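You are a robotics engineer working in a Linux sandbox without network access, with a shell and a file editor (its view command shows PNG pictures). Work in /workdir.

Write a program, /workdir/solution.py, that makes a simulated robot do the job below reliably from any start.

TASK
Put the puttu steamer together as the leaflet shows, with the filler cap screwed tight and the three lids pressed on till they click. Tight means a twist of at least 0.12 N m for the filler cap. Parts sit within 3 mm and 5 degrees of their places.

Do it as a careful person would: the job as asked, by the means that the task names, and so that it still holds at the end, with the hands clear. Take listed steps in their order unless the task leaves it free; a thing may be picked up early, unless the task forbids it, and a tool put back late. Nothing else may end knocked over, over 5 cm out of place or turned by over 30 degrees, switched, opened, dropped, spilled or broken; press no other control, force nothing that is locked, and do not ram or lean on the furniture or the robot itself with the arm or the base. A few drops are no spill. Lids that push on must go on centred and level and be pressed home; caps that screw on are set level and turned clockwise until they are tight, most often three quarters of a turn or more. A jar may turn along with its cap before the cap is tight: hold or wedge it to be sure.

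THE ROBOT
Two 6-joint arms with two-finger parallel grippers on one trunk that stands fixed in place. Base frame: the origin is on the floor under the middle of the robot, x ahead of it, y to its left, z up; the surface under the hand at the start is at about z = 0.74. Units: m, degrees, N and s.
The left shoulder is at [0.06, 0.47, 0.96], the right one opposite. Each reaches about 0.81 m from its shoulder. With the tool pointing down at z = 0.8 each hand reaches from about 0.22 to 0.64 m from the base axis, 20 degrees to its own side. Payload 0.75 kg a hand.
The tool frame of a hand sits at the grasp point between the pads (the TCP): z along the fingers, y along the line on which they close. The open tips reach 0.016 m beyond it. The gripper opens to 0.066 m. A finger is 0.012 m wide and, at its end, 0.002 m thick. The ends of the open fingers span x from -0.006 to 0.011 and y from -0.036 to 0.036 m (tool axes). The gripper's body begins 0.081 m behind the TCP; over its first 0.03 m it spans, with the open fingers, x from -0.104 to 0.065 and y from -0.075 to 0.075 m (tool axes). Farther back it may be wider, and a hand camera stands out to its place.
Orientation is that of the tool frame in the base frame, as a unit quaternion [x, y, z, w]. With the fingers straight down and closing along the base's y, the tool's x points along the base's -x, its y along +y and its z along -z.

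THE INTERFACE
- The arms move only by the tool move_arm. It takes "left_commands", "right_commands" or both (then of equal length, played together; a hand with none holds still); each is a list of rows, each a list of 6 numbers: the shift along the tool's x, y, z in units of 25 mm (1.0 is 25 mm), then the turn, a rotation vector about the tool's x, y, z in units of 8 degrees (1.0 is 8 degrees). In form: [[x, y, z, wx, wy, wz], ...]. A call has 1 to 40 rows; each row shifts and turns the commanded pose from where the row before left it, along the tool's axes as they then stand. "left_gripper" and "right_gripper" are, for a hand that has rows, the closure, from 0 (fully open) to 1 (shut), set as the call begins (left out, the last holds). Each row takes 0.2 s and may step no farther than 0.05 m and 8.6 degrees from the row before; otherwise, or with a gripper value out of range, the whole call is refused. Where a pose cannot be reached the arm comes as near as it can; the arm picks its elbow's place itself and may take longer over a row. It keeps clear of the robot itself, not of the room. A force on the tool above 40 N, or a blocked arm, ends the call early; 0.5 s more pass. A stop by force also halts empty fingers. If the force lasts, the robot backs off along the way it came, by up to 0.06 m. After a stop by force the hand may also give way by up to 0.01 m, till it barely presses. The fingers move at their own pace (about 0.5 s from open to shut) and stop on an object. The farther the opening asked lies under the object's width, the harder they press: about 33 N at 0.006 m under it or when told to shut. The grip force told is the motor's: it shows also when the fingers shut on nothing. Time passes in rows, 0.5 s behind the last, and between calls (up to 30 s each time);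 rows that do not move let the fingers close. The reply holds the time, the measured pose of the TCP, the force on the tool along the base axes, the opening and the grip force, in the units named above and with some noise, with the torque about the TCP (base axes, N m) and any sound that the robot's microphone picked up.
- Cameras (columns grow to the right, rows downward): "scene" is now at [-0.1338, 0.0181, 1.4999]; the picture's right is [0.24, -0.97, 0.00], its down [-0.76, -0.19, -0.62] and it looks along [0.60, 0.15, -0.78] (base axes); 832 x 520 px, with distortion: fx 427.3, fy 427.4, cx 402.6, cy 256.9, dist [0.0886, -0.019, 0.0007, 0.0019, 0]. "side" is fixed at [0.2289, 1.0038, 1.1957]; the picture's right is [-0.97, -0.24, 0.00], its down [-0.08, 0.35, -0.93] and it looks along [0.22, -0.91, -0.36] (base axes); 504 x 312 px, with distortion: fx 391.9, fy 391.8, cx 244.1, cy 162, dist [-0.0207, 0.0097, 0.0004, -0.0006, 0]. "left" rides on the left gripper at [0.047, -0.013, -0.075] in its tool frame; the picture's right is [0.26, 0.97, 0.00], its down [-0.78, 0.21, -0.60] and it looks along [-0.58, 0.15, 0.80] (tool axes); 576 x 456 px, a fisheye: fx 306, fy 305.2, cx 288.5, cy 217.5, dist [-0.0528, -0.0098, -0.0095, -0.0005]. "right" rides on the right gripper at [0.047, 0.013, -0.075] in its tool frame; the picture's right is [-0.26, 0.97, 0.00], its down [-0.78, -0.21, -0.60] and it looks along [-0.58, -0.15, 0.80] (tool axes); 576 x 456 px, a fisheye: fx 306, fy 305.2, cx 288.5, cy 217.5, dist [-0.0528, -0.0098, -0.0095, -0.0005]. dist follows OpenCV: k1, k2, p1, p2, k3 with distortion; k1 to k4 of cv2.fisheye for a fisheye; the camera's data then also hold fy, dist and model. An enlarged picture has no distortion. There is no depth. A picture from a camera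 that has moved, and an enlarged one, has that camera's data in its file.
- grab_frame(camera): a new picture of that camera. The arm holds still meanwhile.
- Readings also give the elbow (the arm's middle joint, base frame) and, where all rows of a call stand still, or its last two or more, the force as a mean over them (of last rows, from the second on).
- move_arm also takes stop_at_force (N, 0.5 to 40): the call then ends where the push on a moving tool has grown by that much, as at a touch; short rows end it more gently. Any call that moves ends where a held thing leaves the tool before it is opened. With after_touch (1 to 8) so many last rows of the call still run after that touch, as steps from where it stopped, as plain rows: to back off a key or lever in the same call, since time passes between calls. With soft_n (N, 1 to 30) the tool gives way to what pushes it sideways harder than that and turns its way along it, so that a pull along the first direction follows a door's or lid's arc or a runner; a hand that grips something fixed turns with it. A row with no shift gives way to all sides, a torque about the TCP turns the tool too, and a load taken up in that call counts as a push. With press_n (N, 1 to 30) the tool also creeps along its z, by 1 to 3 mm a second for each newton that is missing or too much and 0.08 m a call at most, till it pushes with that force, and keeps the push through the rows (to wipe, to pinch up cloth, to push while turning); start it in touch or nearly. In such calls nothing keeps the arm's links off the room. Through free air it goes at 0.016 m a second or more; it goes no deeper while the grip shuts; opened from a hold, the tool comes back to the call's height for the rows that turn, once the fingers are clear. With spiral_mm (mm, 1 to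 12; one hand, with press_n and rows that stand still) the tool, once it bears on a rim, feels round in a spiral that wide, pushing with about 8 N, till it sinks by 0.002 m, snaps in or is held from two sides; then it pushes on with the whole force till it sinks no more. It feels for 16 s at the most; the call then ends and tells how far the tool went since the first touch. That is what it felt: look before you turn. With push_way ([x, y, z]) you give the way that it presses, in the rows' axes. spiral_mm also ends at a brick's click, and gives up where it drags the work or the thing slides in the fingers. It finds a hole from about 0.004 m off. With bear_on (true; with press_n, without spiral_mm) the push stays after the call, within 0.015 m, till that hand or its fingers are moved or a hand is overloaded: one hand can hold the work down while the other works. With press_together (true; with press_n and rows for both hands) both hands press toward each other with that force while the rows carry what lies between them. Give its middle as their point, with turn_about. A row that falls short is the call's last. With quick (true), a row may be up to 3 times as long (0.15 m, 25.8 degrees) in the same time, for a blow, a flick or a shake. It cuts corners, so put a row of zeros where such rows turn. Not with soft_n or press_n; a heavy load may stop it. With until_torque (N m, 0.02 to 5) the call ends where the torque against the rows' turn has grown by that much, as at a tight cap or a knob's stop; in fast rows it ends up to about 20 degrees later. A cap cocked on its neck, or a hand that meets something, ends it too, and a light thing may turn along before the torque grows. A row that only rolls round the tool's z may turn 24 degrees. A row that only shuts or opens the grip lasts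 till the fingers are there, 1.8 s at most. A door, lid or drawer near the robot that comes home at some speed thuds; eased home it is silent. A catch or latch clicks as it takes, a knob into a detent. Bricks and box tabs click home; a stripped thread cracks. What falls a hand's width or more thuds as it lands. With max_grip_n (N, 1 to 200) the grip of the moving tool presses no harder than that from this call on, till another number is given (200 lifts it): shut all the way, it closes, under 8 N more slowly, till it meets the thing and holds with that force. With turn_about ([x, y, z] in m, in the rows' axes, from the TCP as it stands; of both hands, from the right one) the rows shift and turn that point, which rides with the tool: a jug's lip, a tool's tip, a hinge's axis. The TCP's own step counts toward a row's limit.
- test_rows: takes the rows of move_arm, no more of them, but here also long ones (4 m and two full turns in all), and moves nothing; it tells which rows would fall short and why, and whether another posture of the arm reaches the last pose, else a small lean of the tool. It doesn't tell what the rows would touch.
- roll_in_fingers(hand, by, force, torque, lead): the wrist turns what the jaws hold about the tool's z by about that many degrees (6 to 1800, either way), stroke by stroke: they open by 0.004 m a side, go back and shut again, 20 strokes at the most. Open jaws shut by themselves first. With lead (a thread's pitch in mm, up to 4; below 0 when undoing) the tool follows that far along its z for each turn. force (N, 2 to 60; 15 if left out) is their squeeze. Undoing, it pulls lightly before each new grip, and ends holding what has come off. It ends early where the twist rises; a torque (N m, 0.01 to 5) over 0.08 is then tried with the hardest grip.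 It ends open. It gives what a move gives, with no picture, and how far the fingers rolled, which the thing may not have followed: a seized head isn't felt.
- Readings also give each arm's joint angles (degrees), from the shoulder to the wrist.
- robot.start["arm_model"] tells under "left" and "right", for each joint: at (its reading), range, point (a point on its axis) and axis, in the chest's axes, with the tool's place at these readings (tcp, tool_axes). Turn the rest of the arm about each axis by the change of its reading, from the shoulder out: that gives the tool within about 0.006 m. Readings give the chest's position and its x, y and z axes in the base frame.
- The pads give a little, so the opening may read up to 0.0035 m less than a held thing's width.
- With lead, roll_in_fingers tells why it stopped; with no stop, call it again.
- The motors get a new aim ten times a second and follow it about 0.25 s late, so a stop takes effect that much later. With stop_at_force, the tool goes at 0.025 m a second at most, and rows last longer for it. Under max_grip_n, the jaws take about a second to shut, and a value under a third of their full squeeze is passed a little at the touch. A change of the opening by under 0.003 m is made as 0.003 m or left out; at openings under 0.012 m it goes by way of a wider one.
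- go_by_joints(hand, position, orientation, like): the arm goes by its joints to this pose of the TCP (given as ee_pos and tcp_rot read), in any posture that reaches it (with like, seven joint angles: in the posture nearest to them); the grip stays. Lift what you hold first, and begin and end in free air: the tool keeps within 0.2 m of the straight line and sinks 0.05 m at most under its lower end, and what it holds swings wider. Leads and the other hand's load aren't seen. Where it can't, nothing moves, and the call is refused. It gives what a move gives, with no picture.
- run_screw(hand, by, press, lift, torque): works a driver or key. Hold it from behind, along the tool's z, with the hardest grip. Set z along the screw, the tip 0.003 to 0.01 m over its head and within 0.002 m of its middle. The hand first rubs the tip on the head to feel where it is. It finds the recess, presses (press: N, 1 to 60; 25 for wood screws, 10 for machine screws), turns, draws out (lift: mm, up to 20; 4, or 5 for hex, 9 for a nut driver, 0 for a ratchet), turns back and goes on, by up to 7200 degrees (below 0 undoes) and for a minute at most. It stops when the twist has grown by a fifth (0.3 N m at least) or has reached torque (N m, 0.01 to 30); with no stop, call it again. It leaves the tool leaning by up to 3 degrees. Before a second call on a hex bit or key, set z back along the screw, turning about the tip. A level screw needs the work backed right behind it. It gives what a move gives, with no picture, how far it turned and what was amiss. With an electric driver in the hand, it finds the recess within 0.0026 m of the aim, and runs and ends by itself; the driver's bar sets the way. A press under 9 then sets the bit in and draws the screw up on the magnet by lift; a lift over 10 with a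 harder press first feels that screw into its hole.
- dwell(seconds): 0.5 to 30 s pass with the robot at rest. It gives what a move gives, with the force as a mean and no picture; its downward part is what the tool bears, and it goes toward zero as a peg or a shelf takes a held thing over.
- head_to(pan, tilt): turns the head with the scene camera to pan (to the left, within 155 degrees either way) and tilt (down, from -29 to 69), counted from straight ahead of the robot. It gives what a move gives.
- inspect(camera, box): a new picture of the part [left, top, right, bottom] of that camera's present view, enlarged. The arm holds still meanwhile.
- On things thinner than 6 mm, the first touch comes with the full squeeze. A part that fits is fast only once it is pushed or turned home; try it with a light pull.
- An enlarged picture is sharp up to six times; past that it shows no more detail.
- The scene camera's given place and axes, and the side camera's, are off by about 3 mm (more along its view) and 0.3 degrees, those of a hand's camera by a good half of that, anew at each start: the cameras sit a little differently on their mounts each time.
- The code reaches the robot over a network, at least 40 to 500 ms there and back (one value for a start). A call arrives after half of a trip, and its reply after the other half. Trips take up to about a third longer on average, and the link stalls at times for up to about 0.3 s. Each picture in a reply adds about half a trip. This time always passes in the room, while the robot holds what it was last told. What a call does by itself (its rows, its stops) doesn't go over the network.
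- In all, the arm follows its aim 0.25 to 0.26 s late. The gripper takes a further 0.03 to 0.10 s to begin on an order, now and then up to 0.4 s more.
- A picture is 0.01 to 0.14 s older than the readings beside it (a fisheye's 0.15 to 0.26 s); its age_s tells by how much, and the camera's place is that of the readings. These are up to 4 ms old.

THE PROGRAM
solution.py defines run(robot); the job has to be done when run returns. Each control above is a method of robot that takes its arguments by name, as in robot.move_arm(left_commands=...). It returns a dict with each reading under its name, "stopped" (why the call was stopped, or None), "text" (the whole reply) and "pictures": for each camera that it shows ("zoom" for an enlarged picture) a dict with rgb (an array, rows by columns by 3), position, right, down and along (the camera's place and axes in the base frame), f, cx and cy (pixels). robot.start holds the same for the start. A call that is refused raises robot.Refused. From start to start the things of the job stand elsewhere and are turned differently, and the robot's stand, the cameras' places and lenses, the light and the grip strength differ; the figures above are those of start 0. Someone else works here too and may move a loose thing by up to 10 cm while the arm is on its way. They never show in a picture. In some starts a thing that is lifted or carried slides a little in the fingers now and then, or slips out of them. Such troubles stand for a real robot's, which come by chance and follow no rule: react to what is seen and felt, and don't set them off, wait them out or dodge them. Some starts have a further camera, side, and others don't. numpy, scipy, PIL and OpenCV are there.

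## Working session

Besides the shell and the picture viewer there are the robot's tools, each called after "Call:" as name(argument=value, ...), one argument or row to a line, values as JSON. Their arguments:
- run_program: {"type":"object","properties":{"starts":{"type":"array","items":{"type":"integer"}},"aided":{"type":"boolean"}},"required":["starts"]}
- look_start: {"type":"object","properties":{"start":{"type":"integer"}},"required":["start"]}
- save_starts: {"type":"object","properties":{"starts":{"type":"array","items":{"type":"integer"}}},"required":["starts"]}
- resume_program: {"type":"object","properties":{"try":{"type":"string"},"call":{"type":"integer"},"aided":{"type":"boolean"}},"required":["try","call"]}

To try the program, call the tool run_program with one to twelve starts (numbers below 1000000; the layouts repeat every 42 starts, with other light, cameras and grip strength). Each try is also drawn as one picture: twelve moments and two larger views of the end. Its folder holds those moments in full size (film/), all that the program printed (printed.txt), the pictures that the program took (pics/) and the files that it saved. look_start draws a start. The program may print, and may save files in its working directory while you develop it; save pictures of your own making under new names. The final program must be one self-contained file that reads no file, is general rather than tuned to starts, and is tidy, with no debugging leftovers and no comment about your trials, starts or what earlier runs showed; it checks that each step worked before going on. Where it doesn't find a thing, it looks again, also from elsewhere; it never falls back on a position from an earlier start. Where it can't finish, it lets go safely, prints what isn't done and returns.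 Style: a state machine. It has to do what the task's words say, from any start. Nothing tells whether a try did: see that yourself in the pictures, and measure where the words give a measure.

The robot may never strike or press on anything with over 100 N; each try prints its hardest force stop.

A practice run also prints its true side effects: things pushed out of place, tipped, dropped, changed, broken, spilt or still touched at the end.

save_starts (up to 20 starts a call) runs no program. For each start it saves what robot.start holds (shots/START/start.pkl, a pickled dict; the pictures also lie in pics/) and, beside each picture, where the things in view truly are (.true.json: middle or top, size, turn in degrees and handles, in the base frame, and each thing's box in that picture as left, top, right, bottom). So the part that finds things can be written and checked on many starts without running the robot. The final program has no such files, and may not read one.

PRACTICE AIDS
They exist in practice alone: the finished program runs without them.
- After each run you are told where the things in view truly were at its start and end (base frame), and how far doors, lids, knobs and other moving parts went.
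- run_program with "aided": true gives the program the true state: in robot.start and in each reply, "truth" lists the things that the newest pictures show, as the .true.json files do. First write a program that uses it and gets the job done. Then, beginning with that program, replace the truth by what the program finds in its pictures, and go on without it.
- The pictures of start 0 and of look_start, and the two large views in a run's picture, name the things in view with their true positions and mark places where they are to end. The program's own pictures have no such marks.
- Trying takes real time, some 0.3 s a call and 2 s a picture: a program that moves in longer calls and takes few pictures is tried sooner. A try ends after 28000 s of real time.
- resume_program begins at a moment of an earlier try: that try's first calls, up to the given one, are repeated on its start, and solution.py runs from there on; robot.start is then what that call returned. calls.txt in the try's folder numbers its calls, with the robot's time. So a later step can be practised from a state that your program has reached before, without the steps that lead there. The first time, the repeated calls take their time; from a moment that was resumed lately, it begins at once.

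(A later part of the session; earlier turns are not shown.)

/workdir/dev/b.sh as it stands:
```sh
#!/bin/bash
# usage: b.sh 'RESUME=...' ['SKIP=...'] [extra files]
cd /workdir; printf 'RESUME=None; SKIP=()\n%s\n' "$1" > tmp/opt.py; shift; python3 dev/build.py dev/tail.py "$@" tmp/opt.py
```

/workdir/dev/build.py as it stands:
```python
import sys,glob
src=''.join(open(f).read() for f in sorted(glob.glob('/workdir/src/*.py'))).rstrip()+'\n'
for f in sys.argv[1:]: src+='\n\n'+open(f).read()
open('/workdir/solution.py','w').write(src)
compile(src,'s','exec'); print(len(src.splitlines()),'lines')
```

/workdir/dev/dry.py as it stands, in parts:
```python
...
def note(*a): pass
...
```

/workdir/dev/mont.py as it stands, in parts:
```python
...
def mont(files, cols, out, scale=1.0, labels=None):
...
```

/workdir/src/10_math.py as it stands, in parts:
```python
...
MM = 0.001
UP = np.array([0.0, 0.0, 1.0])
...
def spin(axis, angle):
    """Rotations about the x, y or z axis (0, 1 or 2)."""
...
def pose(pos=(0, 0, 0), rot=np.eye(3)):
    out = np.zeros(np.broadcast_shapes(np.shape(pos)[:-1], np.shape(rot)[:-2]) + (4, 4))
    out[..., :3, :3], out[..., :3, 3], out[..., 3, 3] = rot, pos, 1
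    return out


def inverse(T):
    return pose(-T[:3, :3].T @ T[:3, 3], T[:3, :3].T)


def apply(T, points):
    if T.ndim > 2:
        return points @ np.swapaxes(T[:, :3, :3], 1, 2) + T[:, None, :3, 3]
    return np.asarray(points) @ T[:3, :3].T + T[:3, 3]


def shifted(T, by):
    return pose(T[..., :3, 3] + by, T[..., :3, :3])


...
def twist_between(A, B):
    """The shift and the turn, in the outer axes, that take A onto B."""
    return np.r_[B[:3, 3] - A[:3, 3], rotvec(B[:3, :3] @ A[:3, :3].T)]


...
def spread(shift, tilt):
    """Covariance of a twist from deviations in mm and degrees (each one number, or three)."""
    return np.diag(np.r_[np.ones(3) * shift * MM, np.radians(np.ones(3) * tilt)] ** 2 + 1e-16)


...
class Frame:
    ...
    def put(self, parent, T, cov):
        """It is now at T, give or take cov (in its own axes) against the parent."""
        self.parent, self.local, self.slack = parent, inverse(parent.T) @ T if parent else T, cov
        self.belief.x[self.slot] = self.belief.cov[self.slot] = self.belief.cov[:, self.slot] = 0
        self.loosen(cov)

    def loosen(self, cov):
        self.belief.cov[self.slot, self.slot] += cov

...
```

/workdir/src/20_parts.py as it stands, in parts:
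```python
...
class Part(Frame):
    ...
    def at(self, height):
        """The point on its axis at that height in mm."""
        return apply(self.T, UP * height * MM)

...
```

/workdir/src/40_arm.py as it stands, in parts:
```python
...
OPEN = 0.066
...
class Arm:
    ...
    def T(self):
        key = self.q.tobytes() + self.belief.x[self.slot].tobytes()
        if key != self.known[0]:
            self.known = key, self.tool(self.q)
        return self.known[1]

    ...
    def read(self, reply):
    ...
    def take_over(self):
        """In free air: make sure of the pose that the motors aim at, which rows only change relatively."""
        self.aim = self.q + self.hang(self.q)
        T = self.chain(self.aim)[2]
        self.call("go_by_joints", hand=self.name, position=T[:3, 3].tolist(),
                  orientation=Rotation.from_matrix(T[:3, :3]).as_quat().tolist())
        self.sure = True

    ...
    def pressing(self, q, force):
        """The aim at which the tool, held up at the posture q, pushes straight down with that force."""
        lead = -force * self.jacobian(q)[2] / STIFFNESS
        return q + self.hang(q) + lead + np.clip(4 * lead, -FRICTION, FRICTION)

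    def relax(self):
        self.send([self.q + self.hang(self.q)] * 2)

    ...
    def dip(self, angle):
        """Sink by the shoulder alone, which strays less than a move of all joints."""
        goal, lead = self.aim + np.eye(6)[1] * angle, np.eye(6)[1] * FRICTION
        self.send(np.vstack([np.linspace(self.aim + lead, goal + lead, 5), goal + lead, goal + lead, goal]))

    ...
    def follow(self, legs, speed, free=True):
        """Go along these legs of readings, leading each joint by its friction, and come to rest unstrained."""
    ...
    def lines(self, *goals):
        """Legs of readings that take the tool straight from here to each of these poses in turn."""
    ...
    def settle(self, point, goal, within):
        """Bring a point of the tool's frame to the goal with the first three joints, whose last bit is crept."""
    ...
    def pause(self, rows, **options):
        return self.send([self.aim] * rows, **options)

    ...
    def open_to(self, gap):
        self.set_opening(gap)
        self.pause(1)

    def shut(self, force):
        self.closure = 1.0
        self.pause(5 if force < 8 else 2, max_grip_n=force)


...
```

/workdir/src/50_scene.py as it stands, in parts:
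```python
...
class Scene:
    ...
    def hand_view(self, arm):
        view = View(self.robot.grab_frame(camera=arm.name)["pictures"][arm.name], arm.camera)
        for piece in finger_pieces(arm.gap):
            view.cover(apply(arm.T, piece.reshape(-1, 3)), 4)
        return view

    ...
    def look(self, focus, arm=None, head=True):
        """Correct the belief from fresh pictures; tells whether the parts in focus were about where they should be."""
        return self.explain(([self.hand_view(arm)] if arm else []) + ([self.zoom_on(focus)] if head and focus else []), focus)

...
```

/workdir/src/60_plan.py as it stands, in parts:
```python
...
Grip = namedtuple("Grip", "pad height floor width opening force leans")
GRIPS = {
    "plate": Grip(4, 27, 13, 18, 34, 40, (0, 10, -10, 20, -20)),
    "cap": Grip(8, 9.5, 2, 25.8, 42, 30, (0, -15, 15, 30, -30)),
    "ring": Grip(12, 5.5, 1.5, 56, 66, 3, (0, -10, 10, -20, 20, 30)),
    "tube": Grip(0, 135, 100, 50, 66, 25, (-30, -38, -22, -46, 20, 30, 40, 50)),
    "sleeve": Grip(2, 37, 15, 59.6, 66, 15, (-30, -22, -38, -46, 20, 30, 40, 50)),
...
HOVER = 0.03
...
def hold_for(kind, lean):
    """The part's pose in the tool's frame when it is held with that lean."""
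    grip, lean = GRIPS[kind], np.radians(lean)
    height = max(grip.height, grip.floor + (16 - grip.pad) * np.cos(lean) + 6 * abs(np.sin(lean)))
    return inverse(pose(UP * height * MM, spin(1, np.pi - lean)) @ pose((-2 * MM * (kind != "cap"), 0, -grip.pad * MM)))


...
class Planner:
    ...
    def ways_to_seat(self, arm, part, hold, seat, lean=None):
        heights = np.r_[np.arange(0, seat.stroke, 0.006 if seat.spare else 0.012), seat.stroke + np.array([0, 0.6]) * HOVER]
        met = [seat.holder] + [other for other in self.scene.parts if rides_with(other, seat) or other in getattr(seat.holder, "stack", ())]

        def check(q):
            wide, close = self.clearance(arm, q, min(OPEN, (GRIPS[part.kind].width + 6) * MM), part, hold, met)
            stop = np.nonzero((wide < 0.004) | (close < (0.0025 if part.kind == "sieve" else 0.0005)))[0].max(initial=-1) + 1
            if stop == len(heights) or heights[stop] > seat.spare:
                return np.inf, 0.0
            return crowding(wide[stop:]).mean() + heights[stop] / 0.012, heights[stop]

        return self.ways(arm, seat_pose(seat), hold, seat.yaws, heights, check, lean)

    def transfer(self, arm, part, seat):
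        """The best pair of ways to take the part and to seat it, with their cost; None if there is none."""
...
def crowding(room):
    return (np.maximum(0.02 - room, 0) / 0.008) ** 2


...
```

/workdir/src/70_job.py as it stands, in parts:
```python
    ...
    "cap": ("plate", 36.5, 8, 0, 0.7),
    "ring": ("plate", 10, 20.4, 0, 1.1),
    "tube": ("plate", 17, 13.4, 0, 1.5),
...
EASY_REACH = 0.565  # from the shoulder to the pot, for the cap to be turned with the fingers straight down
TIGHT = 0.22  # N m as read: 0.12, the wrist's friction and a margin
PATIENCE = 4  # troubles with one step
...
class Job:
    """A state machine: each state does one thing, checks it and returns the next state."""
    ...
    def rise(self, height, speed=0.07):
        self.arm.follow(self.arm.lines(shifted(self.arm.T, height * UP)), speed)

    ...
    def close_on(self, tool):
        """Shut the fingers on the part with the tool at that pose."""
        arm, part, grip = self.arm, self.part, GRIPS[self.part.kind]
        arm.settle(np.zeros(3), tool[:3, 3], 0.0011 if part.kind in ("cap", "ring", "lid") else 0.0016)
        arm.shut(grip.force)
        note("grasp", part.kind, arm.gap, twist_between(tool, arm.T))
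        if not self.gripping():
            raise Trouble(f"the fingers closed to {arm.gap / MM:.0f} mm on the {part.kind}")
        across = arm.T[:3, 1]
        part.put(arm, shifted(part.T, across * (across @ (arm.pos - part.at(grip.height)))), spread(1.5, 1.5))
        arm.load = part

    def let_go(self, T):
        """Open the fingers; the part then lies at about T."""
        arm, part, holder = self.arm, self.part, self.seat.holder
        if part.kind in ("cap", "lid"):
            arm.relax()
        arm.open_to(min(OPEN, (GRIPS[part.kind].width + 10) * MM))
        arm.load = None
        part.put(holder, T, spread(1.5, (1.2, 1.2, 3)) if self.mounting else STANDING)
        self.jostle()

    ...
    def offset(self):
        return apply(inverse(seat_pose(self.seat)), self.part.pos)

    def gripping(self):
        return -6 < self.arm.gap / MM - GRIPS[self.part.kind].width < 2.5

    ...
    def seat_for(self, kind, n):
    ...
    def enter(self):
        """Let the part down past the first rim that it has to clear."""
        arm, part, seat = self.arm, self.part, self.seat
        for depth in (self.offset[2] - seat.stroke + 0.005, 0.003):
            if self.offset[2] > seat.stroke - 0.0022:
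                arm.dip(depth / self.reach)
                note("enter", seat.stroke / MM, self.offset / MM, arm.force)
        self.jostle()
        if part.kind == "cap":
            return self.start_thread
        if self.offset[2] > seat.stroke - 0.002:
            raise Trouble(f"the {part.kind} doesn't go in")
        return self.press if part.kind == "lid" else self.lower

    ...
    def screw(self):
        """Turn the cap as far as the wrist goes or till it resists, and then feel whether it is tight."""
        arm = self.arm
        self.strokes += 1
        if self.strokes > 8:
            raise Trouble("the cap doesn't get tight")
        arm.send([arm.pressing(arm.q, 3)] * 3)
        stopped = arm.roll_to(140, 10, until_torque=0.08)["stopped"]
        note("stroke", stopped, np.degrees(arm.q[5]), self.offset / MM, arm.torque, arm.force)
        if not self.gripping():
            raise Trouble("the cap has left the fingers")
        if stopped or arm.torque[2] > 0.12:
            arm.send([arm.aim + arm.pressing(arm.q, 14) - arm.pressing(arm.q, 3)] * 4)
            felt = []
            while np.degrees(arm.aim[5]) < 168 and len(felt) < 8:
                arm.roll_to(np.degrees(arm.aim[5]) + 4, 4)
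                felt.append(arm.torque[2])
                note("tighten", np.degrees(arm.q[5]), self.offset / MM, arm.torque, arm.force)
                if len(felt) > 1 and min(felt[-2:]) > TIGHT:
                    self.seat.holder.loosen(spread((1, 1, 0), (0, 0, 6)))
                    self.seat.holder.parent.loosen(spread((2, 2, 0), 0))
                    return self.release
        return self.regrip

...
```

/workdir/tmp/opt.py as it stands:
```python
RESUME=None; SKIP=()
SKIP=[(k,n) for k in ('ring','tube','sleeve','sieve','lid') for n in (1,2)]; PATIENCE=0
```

View /workdir/tmp/m.png

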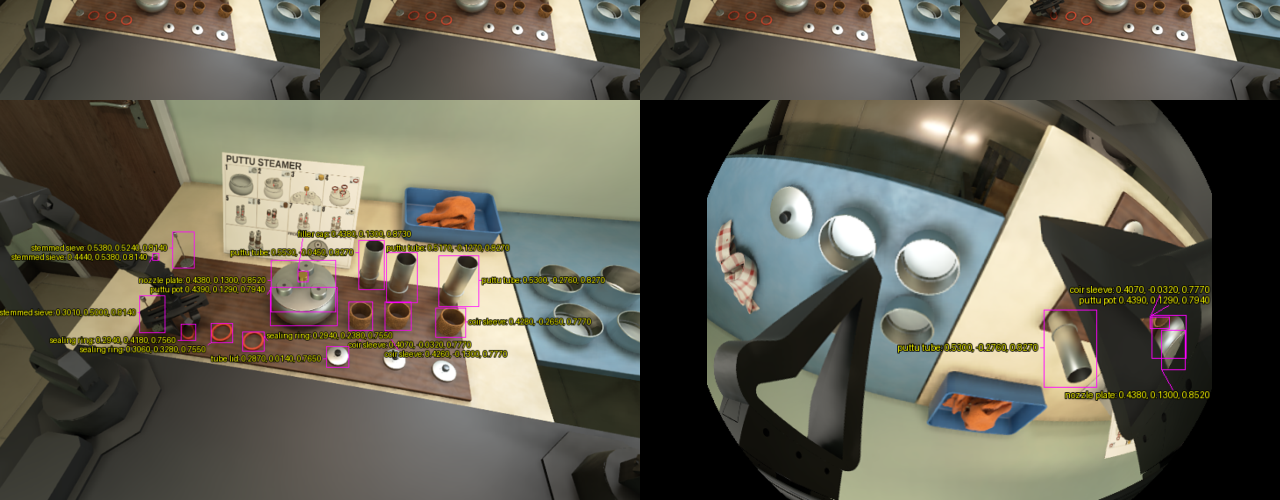

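```bash
cd /workdir
python3 - <<'EOF'
p='/workdir/src/70_job.py'; s=open(p).read()
s=s.replace("        arm.shut(grip.force)\n","""        if grip.force:
            arm.shut(grip.force)
        else:
            arm.open_to((grip.width - RING_SQUEEZE) * MM)
""")
s=s.replace("TIGHT = 0.22 ","RING_SQUEEZE = 2.0  # mm; any grip by force would squash it\nTIGHT = 0.24 ")
s=s.replace("arm.pressing(arm.q, 14) - arm.pressing(arm.q, 3)","arm.pressing(arm.q, 19) - arm.pressing(arm.q, 3)")
open(p,'w').write(s)
p='/workdir/src/60_plan.py'; s=open(p).read()
s=s.replace("Grip(12, 5.5, 1.5, 56, 66, 3,","Grip(12, 5.5, 1.5, 56, 66, 0,")
open(p,'w').write(s)
EOF
dev/b.sh "SKIP=[(k,n) for k in ('ring','tube','sleeve','sieve','lid') for n in (1,2)]; PATIENCE=0; RESUME=('014_start0',111)"
```

```text
1631 lines
```

Call:
resume_program(
  try="014_start0",
  call=111,
)

```text
start 0: the program ran to its end; ended at 266 s after 8 calls; force stops 0; side effects: none; picture: runs/015_start0/film.png
truly, at the start (base frame, m): puttu pot middle [0.442, 0.128, 0.794], turned 90.0 degrees; nozzle plate middle [0.467, 0.346, 0.774], turned -75.0 degrees; sealing ring middle [0.294, 0.418, 0.755], turned 90.0 degrees; puttu tube middle [0.553, -0.045, 0.827], turned -80.0 degrees; coir sleeve middle [0.407, -0.032, 0.777], turned 90.0 degrees; stemmed sieve middle [0.538, 0.524, 0.814], turned -74.0 degrees; sealing ring middle [0.306, 0.328, 0.755], turned 175.0 degrees; puttu tube middle [0.517, -0.127, 0.827], turned 90.0 degrees; coir sleeve middle [0.426, -0.13, 0.777], turned -176.0 degrees; stemmed sieve middle [0.444, 0.538, 0.814], turned 5.0 degrees; sealing ring middle [0.294, 0.238, 0.755], turned 90.0 degrees; puttu tube middle [0.53, -0.276, 0.827], turned 45.0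 degrees; coir sleeve middle [0.428, -0.265, 0.777], turned -129.0 degrees; stemmed sieve middle [0.301, 0.5, 0.814], turned 70.0 degrees; filler cap middle [0.286, 0.167, 0.759], turned 113.0 degrees; tube lid middle [0.287, 0.014, 0.765], turned 64.0 degrees
truly, at the end (base frame, m): puttu pot middle [0.439, 0.129, 0.794], turned 87.0 degrees; nozzle plate middle [0.438, 0.13, 0.852], turned -89.0 degrees; sealing ring middle [0.293, 0.417, 0.755], turned 95.0 degrees; puttu tube middle [0.553, -0.045, 0.827], turned -80.0 degrees; coir sleeve middle [0.407, -0.032, 0.777], turned 90.0 degrees; stemmed sieve middle [0.538, 0.524, 0.814], turned -74.0 degrees; sealing ring middle [0.306, 0.328, 0.755], turned 175.0 degrees; puttu tube middle [0.517, -0.127, 0.827], turned 90.0 degrees; coir sleeve middle [0.426, -0.13, 0.777], turned -177.0 degrees; stemmed sieve middle [0.444, 0.538, 0.814], turned 5.0 degrees; sealing ring middle [0.294, 0.238, 0.755], turned 90.0 degrees; puttu tube middle [0.53, -0.276, 0.827], turned 45.0 degrees; coir sleeve middle [0.428, -0.265, 0.777], turned -129.0 degrees; stemmed sieve middle [0.301, 0.5, 0.814], turned 70.0 degrees; filler cap middle [0.438, 0.13, 0.873], turned -156.0 degrees; tube lid middle [0.287, 0.014, 0.765], turned 64.0 degrees
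align: the ring is not seen in the hand
todo [('ring', 0)] 5 wall 50
```

```bash
cd /workdir; cat > dev/l.sh <<'EOF'
#!/bin/bash
# l.sh run [exclude-regex]
grep -v "confirm\|followed\|settle\|state .*\(carry\|align\|enter\|lower\|release\|check\|grasp\|approach\)${2:+\\|$2}" /workdir/runs/$1*/log.txt | cut -c1-${W:-170}
EOF
chmod +x dev/l.sh; dev/l.sh 015
```

```text
 115  256.7 grasp ring 0.0541 [-0.12 -0.17  0.06 -0.1   0.41 -0.3 ]
 116  259.4 way 0.7895 [-39.68  57.48  45.78   3.44  76.37 -36.47] 0.0
 119  264.3 look False 0 0.73/808 ring 0.32/258 plate 0.96/335 | 0.74/1270 ring 0.13/233 plate 0.89/836 u 2.9 low:ring 0.23/491
 119  264.3 look False 1 0.72/807 ring 0.28/256 plate 0.97/336 | 0.74/1276 ring 0.14/235 plate 0.89/840 u 2.7 low:ring 0.21/491
 119  264.3 look False 3 0.74/806 ring 0.33/255 plate 0.96/336 | 0.74/1277 ring 0.15/237 plate 0.89/839 u 2.3 low:ring 0.24/492
 119  264.3 TROUBLE the ring is not seen in the hand
 119  264.3 state review [('ring', 0)] left cpu 7 wall 50
```

```bash
cd /workdir && cat > tmp/x_ring.py <<'EOF'
def grasp(self):
    arm, part = self.arm, self.part
    for sq in (4, 7, 11):
        tool = part.T @ pose(rot=spin(2, self.way.yaw)) @ inverse(hold_for(part.kind, self.way.lean))
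        arm.follow(arm.lines(shifted(tool, HOVER * UP), shifted(tool, 0.0005 * UP)), 0.04)
        arm.settle(np.zeros(3), tool[:3, 3], 0.0011)
        arm.open_to((56-sq)*MM); arm.pause(2); note('closed', sq, arm.gap, ROBOT.last['left_grasp_force'], twist_between(tool, arm.T)[:3]/MM)
        self.scene.hand_view(arm)
        self.rise(0.02, 0.03); note('up', arm.gap, ROBOT.last['left_grasp_force'])
        self.scene.hand_view(arm)
        self.rise(-0.019, 0.03); arm.open_to(OPEN); self.rise(0.035); part.loosen(spread((2,2,.1),.05)); self.scene.look([part], arm, False)
Job.grasp = grasp
EOF
dev/b.sh "PATIENCE=0; RESUME=('014_start0',111)" tmp/x_ring.py
```

```text
1645 lines
```

Call:
resume_program(
  try="014_start0",
  call=111,
)

```text
start 0: the program ran to its end; ended at 268 s after 11 calls; force stops 1, the hardest at 45 N; side effects: none; picture: runs/016_start0/film.png
truly, at the start (base frame, m): puttu pot middle [0.442, 0.128, 0.794], turned 90.0 degrees; nozzle plate middle [0.467, 0.346, 0.774], turned -75.0 degrees; sealing ring middle [0.294, 0.418, 0.755], turned 90.0 degrees; puttu tube middle [0.553, -0.045, 0.827], turned -80.0 degrees; coir sleeve middle [0.407, -0.032, 0.777], turned 90.0 degrees; stemmed sieve middle [0.538, 0.524, 0.814], turned -74.0 degrees; sealing ring middle [0.306, 0.328, 0.755], turned 175.0 degrees; puttu tube middle [0.517, -0.127, 0.827], turned 90.0 degrees; coir sleeve middle [0.426, -0.13, 0.777], turned -176.0 degrees; stemmed sieve middle [0.444, 0.538, 0.814], turned 5.0 degrees; sealing ring middle [0.294, 0.238, 0.755], turned 90.0 degrees; puttu tube middle [0.53, -0.276, 0.827], turned 45.0 degrees; coir sleeve middle [0.428, -0.265, 0.777], turned -129.0 degrees; stemmed sieve middle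 [0.301, 0.5, 0.814], turned 70.0 degrees; filler cap middle [0.286, 0.167, 0.759], turned 113.0 degrees; tube lid middle [0.287, 0.014, 0.765], turned 64.0 degrees
truly, at the end (base frame, m): puttu pot middle [0.442, 0.127, 0.794], turned 87.0 degrees; nozzle plate middle [0.44, 0.128, 0.852], turned -89.0 degrees; sealing ring middle [0.299, 0.416, 0.755], turned 92.0 degrees; puttu tube middle [0.555, -0.047, 0.827], turned -80.0 degrees; coir sleeve middle [0.409, -0.034, 0.777], turned 90.0 degrees; stemmed sieve middle [0.542, 0.522, 0.814], turned -74.0 degrees; sealing ring middle [0.31, 0.327, 0.755], turned 175.0 degrees; puttu tube middle [0.519, -0.129, 0.827], turned 90.0 degrees; coir sleeve middle [0.428, -0.132, 0.777], turned -177.0 degrees; stemmed sieve middle [0.448, 0.536, 0.814], turned 5.0 degrees; sealing ring middle [0.297, 0.237, 0.755], turned 90.0 degrees; puttu tube middle [0.531, -0.278, 0.827], turned 44.0 degrees; coir sleeve middle [0.429, -0.267, 0.777], turned -130.0 degrees; stemmed sieve middle [0.305, 0.499, 0.814], turned 69.0 degrees; filler cap middle [0.44, 0.128, 0.873], turned -156.0 degrees; tube lid middle [0.29, 0.013, 0.765], turned 64.0 degrees
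grasp: the left arm was stopped: stopped in row 1 (left hand): the force on the tool passed its limit at 45 N (the readings are from after the stop); the commanded pose is now the measured one
todo [('ring', 0)] 15 wall 56
```

```bash
cd /workdir && dev/l.sh 016; ls runs/016*/pics/*.png | tail -12; python3 - <<'EOF'
import glob,cv2,sys
sys.path.insert(0,'dev'); from mont import mont
fs=sorted(glob.glob('runs/016*/pics/*left.png'))[-9:]
ims=[cv2.imread(f)[60:280,130:470] for f in fs]
mont([ims[i] for i in (0,3,6,1,4,7)],3,'tmp/m.png',1.3)
EOF
```

```text
 117  260.1 closed 4 0.052 0.9 [0.56 0.2  0.16]
 119  263.4 up 0.052 0.1
 122  268.0 STOPPED stopped in row 1 (left hand): the force on the tool passed its limit at 45 N (the readings are from after the stop); the commanded pose is now the mea
 122  268.0 TROUBLE the left arm was stopped: stopped in row 1 (left hand): the force on the tool passed its limit at 45 N (the readings are from after the stop); the com
 122  268.0 state review [('ring', 0)] left cpu 1 wall 56
runs/016_start0/pics/141_left.png
runs/016_start0/pics/149_left.png
runs/016_start0/pics/151_left.pngTraceback (most recent call last):
  File "<stdin>", line 5, in <module>
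IndexError: list index out of range
```

View /workdir/tmp/m.png

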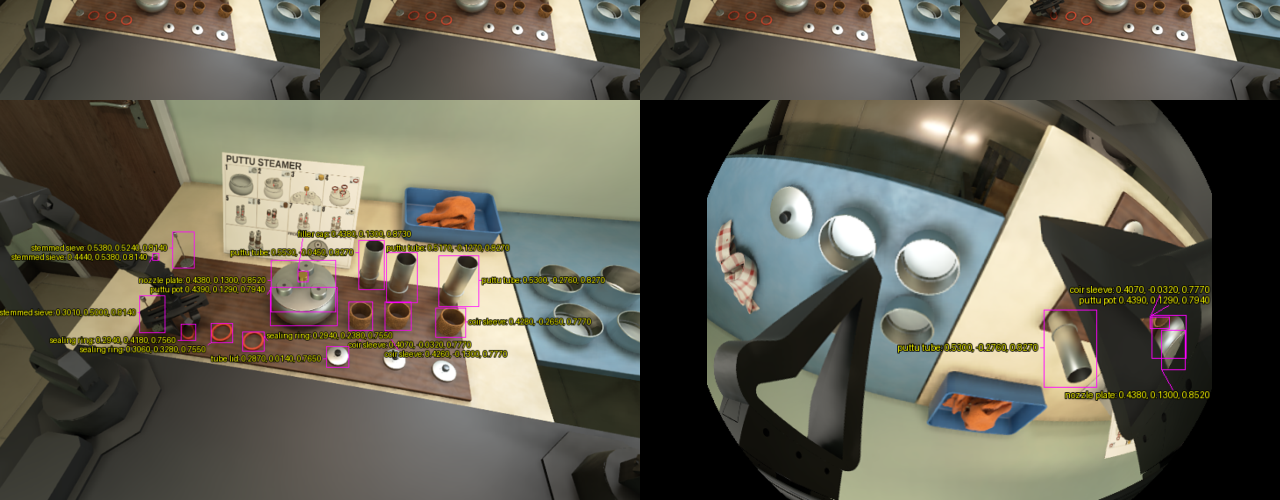

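```bash
cd /workdir && cat runs/016*/log.txt | cut -c1-150; python3 - <<'EOF'
import glob,cv2,sys
sys.path.insert(0,'dev'); from mont import mont
fs=sorted(glob.glob('runs/016*/pics/*left.png'))[-2:]
mont([cv2.imread(f)[40:300,100:480] for f in fs],2,'tmp/m.png',1.7)
EOF
```

```text
 111    0.0 state grasp [('ring', 0)] left cpu 1 wall 0
 112  250.2 followed 0.04 [ 0.04 -0.14 -0.11 -0.06 -0.17  0.11] [ 0.  1.  1. -1. -1.  1.] [ 0.03  0.01  0.06  0.04  0.18 -0.02]
 113  252.1 settle [ 1.94 -0.35  0.3 ] [ 0.03  0.06 -0.26] [ 0.07  0.61 -0.64] [ 0.18  0.11 -0.11]
 114  255.4 settle [ 1.38 -0.1   0.51] [ 0.06 -0.05 -0.15] [ 0.12 -0.46 -0.34] [ 0.11 -0.07 -0.06]
 115  257.3 settle [ 1.25 -1.39  0.09] [-0.25  0.09 -0.22] [-0.38  0.61 -0.6 ] [-0.28  0.1  -0.28]
 117  260.1 closed 4 0.052 0.9 [0.56 0.2  0.16]
 119  263.4 followed 0.03 [-0.01  0.18 -0.17 -0.05 -0.35  0.12] [ 0. -1. -1. -0.  1.  0.] [ 0.03  0.06  0.06  0.04  0.09 -0.02]
 119  263.4 up 0.052 0.1
 121  266.8 followed 0.03 [-0.11  1.15 -0.1   0.24 -0.92 -1.05] [ 0.  1.  1.  0. -1. -0.] [ 0.03  0.2   0.06  0.04 -0.05 -0.02]
 122  268.0 STOPPED stopped in row 1 (left hand): the force on the tool passed its limit at 45 N (the readings are from after the stop); the commanded
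 122  268.0 TROUBLE the left arm was stopped: stopped in row 1 (left hand): the force on the tool passed its limit at 45 N (the readings are from afte
 122  268.0 state review [('ring', 0)] left cpu 1 wall 56
```

View /workdir/tmp/m.png

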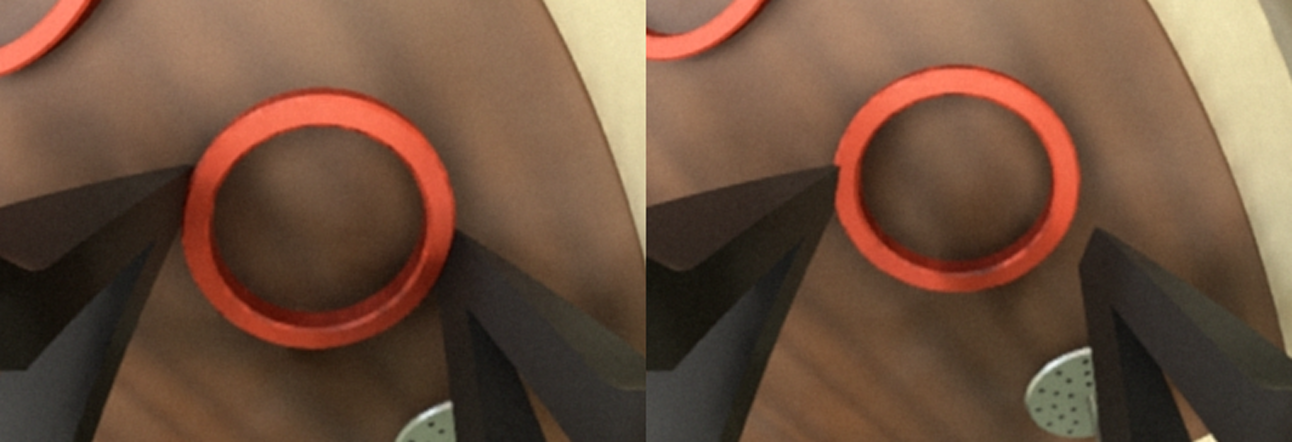

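```bash
cd /workdir && cat > tmp/x_ring.py <<'EOF'
def grasp(self):
    arm, part = self.arm, self.part
    for sq, dz in ((8, .0005), (13, .0005), (4, -.002)):
        tool = part.T @ pose(rot=spin(2, self.way.yaw)) @ inverse(hold_for(part.kind, self.way.lean))
        arm.follow(arm.lines(shifted(tool, HOVER * UP), shifted(tool, dz * UP)), 0.04, False)
        arm.settle(np.zeros(3), tool[:3, 3]+dz*UP, 0.0015)
        arm.open_to((56-sq)*MM); arm.pause(2); note('closed', sq, arm.gap, ROBOT.last['left_grasp_force'], twist_between(tool, arm.T)[:3]/MM)
        self.scene.hand_view(arm)
        try: self.rise(0.015, 0.02)
        except Trouble: arm.take_over()
        note('up', arm.gap, ROBOT.last['left_grasp_force'])
        self.scene.hand_view(arm)
        arm.open_to(OPEN); self.rise(0.022); part.loosen(spread((2,2,.1),.05)); self.scene.look([part], arm, False)
Job.grasp = grasp
EOF
dev/b.sh "PATIENCE=0; RESUME=('014_start0',111)" tmp/x_ring.py
```

```text
1647 lines
```

Call:
resume_program(
  try="014_start0",
  call=111,
)

```text
start 0: the program ran to its end; ended at 293 s after 28 calls; force stops 0; side effects: none; picture: runs/017_start0/film.png
truly, at the start (base frame, m): puttu pot middle [0.442, 0.128, 0.794], turned 90.0 degrees; nozzle plate middle [0.467, 0.346, 0.774], turned -75.0 degrees; sealing ring middle [0.294, 0.418, 0.755], turned 90.0 degrees; puttu tube middle [0.553, -0.045, 0.827], turned -80.0 degrees; coir sleeve middle [0.407, -0.032, 0.777], turned 90.0 degrees; stemmed sieve middle [0.538, 0.524, 0.814], turned -74.0 degrees; sealing ring middle [0.306, 0.328, 0.755], turned 175.0 degrees; puttu tube middle [0.517, -0.127, 0.827], turned 90.0 degrees; coir sleeve middle [0.426, -0.13, 0.777], turned -176.0 degrees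; stemmed sieve middle [0.444, 0.538, 0.814], turned 5.0 degrees; sealing ring middle [0.294, 0.238, 0.755], turned 90.0 degrees; puttu tube middle [0.53, -0.276, 0.827], turned 45.0 degrees; coir sleeve middle [0.428, -0.265, 0.777], turned -129.0 degrees; stemmed sieve middle [0.301, 0.5, 0.814], turned 70.0 degrees; filler cap middle [0.286, 0.167, 0.759], turned 113.0 degrees; tube lid middle [0.287, 0.014, 0.765], turned 64.0 degrees
truly, at the end (base frame, m): puttu pot middle [0.439, 0.129, 0.794], turned 87.0 degrees; nozzle plate middle [0.438, 0.13, 0.852], turned -89.0 degrees; sealing ring middle [0.295, 0.417, 0.755], turned 96.0 degrees; puttu tube middle [0.553, -0.045, 0.827], turned -80.0 degrees; coir sleeve middle [0.407, -0.032, 0.777], turned 90.0 degrees; stemmed sieve middle [0.538, 0.524, 0.814], turned -74.0 degrees; sealing ring middle [0.306, 0.328, 0.755], turned 175.0 degrees; puttu tube middle [0.517, -0.127, 0.827], turned 90.0 degrees; coir sleeve middle [0.426, -0.13, 0.777], turned -177.0 degrees; stemmed sieve middle [0.444, 0.538, 0.814], turned 5.0 degrees; sealing ring middle [0.294, 0.238, 0.755], turned 90.0 degrees; puttu tube middle [0.53, -0.276, 0.827], turned 45.0 degrees; coir sleeve middle [0.428, -0.265, 0.777], turned -129.0 degrees; stemmed sieve middle [0.301, 0.5, 0.814], turned 70.0 degrees; filler cap middle [0.438, 0.13, 0.873], turned -156.0 degrees; tube lid middle [0.287, 0.014, 0.765], turned 64.0 degrees
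todo [('ring', 0)] 15 wall 122
```

```bash
cd /workdir && dev/l.sh 017; python3 - <<'EOF'
import glob,cv2,sys
sys.path.insert(0,'dev'); from mont import mont
fs=sorted(glob.glob('runs/017*/pics/*left.png'))[-9:]
ims=[cv2.imread(f)[60:280,130:470] for f in fs]
mont([ims[i] for i in (0,3,6,1,4,7)],3,'tmp/m.png',1.3)
EOF
```

```text
 115  254.7 closed 8 0.0479 0.8 [-0.81  0.4   0.11]
 117  258.1 up 0.0479 0.0
 121  262.4 look True 0 0.95/613 ring 0.96/244 u 1.9 low:
 124  269.6 closed 13 0.0432 0.8 [-0.51  0.02  0.18]
 126  272.9 up 0.0432 0.9
 130  277.2 look True 0 0.96/629 ring 0.97/245 u 2.7 low:
 133  285.1 closed 4 0.052 1.2 [ 1.73  0.1  -0.57]
 135  288.4 up 0.052 0.0
 139  292.6 look True 0 0.96/604 ring 0.97/245 u 1.5 low:
 139  292.6 state review [('ring', 0)] left cpu 2 wall 122
```

View /workdir/tmp/m.png

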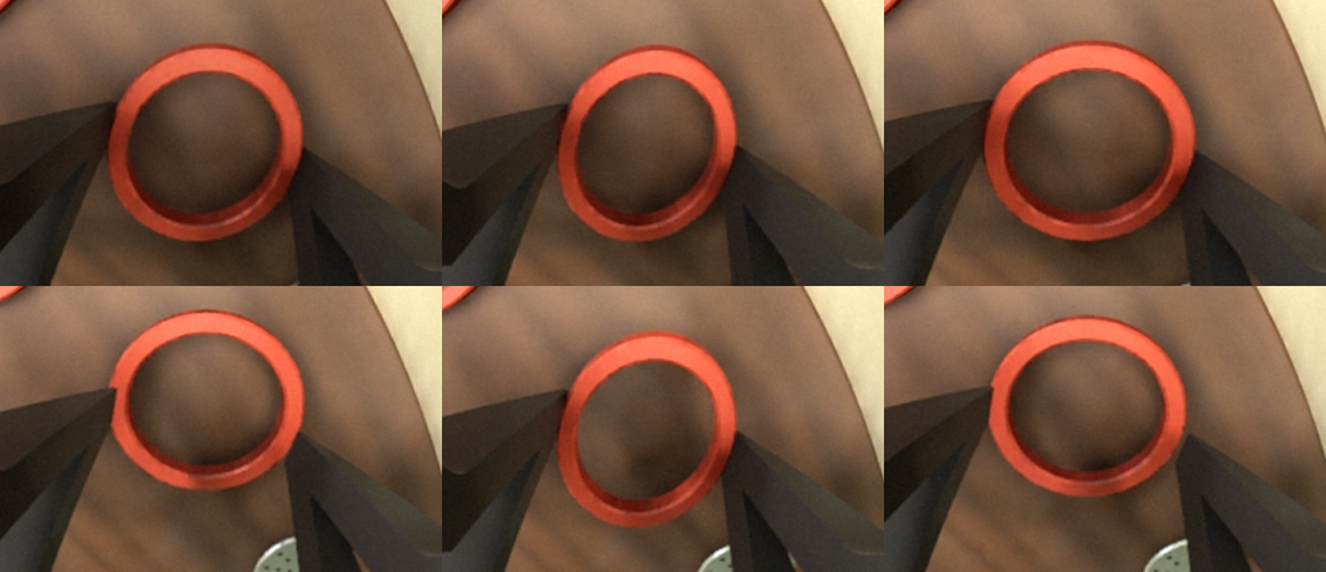

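```bash
cd /workdir
python3 - <<'EOF'
p='/workdir/src/60_plan.py'; s=open(p).read()
s=s.replace("Grip(12, 5.5, 1.5, 56, 66, 0, (0, -10, 10, -20, 20, 30))","Grip(14, 4, 1.2, 5.7, 22, 15, (0, -10, 10, -20, 20, 30))")
s=s.replace('''    return inverse(pose(UP * height * MM, spin(1, np.pi - lean)) @ pose((-2 * MM * (kind != "cap"), 0, -grip.pad * MM)))''',
'''    aside = {"cap": (0, 0), "ring": (2, -25.1)}.get(kind, (2, 0))  # the cap on the wrist's axis, the soft ring by its wall
    return pose(np.r_[aside, grip.pad] * MM) @ inverse(pose(UP * height * MM, spin(1, np.pi - lean)))''')
s=s.replace('''        heights = np.r_[np.arange(0, seat.stroke, 0.006 if seat.spare else 0.012), seat.stroke + np.array([0, 0.6]) * HOVER]
''','''        heights = np.r_[np.arange(0, seat.stroke, 0.006 if seat.spare else 0.012), seat.stroke + np.array([0, 0.6]) * HOVER]
        if part.kind == "ring" and seat.spare:
            heights = heights[-2:]
''')
s=s.replace("return crowding(wide[stop:]).mean() + heights[stop] / 0.012, heights[stop]","return crowding(wide[stop:]).mean() + (heights[stop] - heights[0]) / 0.012, heights[stop]")
s=s.replace('(close < (0.0025 if part.kind == "sieve" else 0.0005))','(close < {"sieve": 0.0025, "ring": -0.002}.get(part.kind, 0.0005))')
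open(p,'w').write(s)
p='/workdir/src/70_job.py'; s=open(p).read()
s=s.replace("""        if grip.force:
            arm.shut(grip.force)
        else:
            arm.open_to((grip.width - RING_SQUEEZE) * MM)
""","        arm.shut(grip.force)\n")
s=s.replace("RING_SQUEEZE = 2.0  # mm; any grip by force would squash it\n","")
s=s.replace('"ring": ("plate", 10, 20.4, 0, 1.1)','"ring": ("plate", 10, 20.4, 21, 0.6)')
s=s.replace("""        across = arm.T[:3, 1]
        part.put(arm, shifted(part.T, across * (across @ (arm.pos - part.at(grip.height)))), spread(1.5, 1.5))
""","""        astray = apply(inverse(arm.T), part.at(grip.height))[1] - hold_for(part.kind, 0)[1, 3]
        part.put(arm, shifted(part.T, -astray * arm.T[:3, 1]), spread(1.5, 1.5))
""")
s=s.replace("""        return -6 < self.arm.gap / MM - GRIPS[self.part.kind].width < 2.5""","""        width = GRIPS[self.part.kind].width
        return max(width - 5, 0.4 * width) < self.arm.gap / MM < width + 2.5""")
s=s.replace('if part.kind in ("cap", "lid"):\n            arm.relax()','if part.kind in ("cap", "lid", "ring"):\n            arm.relax()')
s=s.replace('''        for depth in (self.offset[2]''','''        if part.kind == "ring":  # the finger inside it can't pass the nozzle, so it has to slide down by itself
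            arm.dip((self.offset[2] - seat.stroke + 0.002) / self.reach)
            note("enter", seat.stroke / MM, self.offset / MM, arm.force)
            return self.release
        for depth in (self.offset[2]''')
open(p,'w').write(s)
EOF
cat > tmp/x.py <<'EOF'
def replan(self):
    self.way = self.planner.transfer(self.arm, self.part, self.seat_for(*self.step))[1]; self.seat = self.seat_for(*self.step)
    return self.approach
Job.replan = replan
EOF
dev/b.sh "SKIP=[(k,n) for k in ('tube','sleeve','sieve','lid') for n in (1,2)]; PATIENCE=0; RESUME=('014_start0',111,'replan')" tmp/x.py
```

```text
1641 lines
```

Call:
resume_program(
  try="014_start0",
  call=111,
)

```text
start 0: the program ran to its end; ended at 297 s after 25 calls; force stops 0; side effects: none; picture: runs/018_start0/film.png
truly, at the start (base frame, m): puttu pot middle [0.442, 0.128, 0.794], turned 90.0 degrees; nozzle plate middle [0.467, 0.346, 0.774], turned -75.0 degrees; sealing ring middle [0.294, 0.418, 0.755], turned 90.0 degrees; puttu tube middle [0.553, -0.045, 0.827], turned -80.0 degrees; coir sleeve middle [0.407, -0.032, 0.777], turned 90.0 degrees; stemmed sieve middle [0.538, 0.524, 0.814], turned -74.0 degrees; sealing ring middle [0.306, 0.328, 0.755], turned 175.0 degrees; puttu tube middle [0.517, -0.127, 0.827], turned 90.0 degrees; coir sleeve middle [0.426, -0.13, 0.777], turned -176.0 degrees; stemmed sieve middle [0.444, 0.538, 0.814], turned 5.0 degrees; sealing ring middle [0.294, 0.238, 0.755], turned 90.0 degrees; puttu tube middle [0.53, -0.276, 0.827], turned 45.0 degrees; coir sleeve middle [0.428, -0.265, 0.777], turned -129.0 degrees; stemmed sieve middle [0.301, 0.5, 0.814], turned 70.0 degrees; filler cap middle [0.286, 0.167, 0.759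], turned 113.0 degrees; tube lid middle [0.287, 0.014, 0.765], turned 64.0 degrees
truly, at the end (base frame, m): puttu pot middle [0.439, 0.129, 0.794], turned 87.0 degrees; nozzle plate middle [0.438, 0.13, 0.852], turned -89.0 degrees; sealing ring middle [0.488, 0.132, 0.855], turned 41.0 degrees; puttu tube middle [0.553, -0.045, 0.827], turned -80.0 degrees; coir sleeve middle [0.407, -0.032, 0.777], turned 90.0 degrees; stemmed sieve middle [0.538, 0.524, 0.814], turned -74.0 degrees; sealing ring middle [0.306, 0.328, 0.755], turned 175.0 degrees; puttu tube middle [0.517, -0.127, 0.827], turned 90.0 degrees; coir sleeve middle [0.426, -0.13, 0.777], turned -177.0 degrees; stemmed sieve middle [0.444, 0.538, 0.814], turned 5.0 degrees; sealing ring middle [0.294, 0.238, 0.755], turned 90.0 degrees; puttu tube middle [0.53, -0.276, 0.827], turned 45.0 degrees; coir sleeve middle [0.428, -0.265, 0.777], turned -129.0 degrees; stemmed sieve middle [0.301, 0.5, 0.814], turned 70.0 degrees; filler cap middle [0.438, 0.13, 0.873], turned -156.0 degrees; tube lid middle [0.287, 0.014, 0.765], turned 64.0 degrees
check: the ring is not seen in its place
todo [('ring', 0)] 7 wall 90
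```

```bash
cd /workdir; dev/l.sh 018
```

```text
 111    0.0 state replan [('ring', 0)] left cpu 0 wall 0
 113  252.0 look True 0 0.90/228 ring 0.92/198 u 1.6 low:
 117  262.4 grasp ring 0.0054 [-0.78 -0.2   0.1  -0.03  0.17 -0.35]
 118  265.1 way 1.086 [-42.21  58.69  39.42   3.53  81.27 151.03] 0.0204
 121  270.0 look True 0 0.88/722 ring 0.83/163 plate 0.88/124 | 0.93/1045 ring 1.00/67 plate 0.93/760 u 3.6 low:
 121  270.0 seen [-0.67 -0.85 42.47] [ 0.64 -1.62 43.08] 1.5712
 124  274.9 look True 0 0.91/699 ring 0.86/164 plate 0.90/120 | 0.93/1016 ring 1.00/78 plate 0.92/710 u 1.7 low:
 124  274.9 seen [ 0.12 -1.07 27.7 ] [ 0.22 -1.21 27.75] 0.827
 131  290.9 enter 20.4 [-1.31  1.53 20.37] [-7.7  6.9 -1.7]
 136  296.0 look False 0 0.74/780 ring 0.43/171 plate 0.67/188 | 0.85/1247 ring 0.46/157 plate 0.91/833 u 7.0 low:ring 0.44/328
 136  296.0 look False 1 0.74/745 ring 0.32/157 plate 0.75/165 | 0.85/1261 ring 0.45/167 plate 0.91/833 u 7.0 low:ring 0.39/324
 136  296.0 look False 3 0.78/753 ring 0.48/150 plate 0.74/183 | 0.87/1224 ring 0.47/128 plate 0.91/831 u 6.7 low:ring 0.48/278
 136  296.0 TROUBLE the ring is not seen in its place
 136  296.0 state review [('ring', 0)] left cpu 7 wall 90
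```

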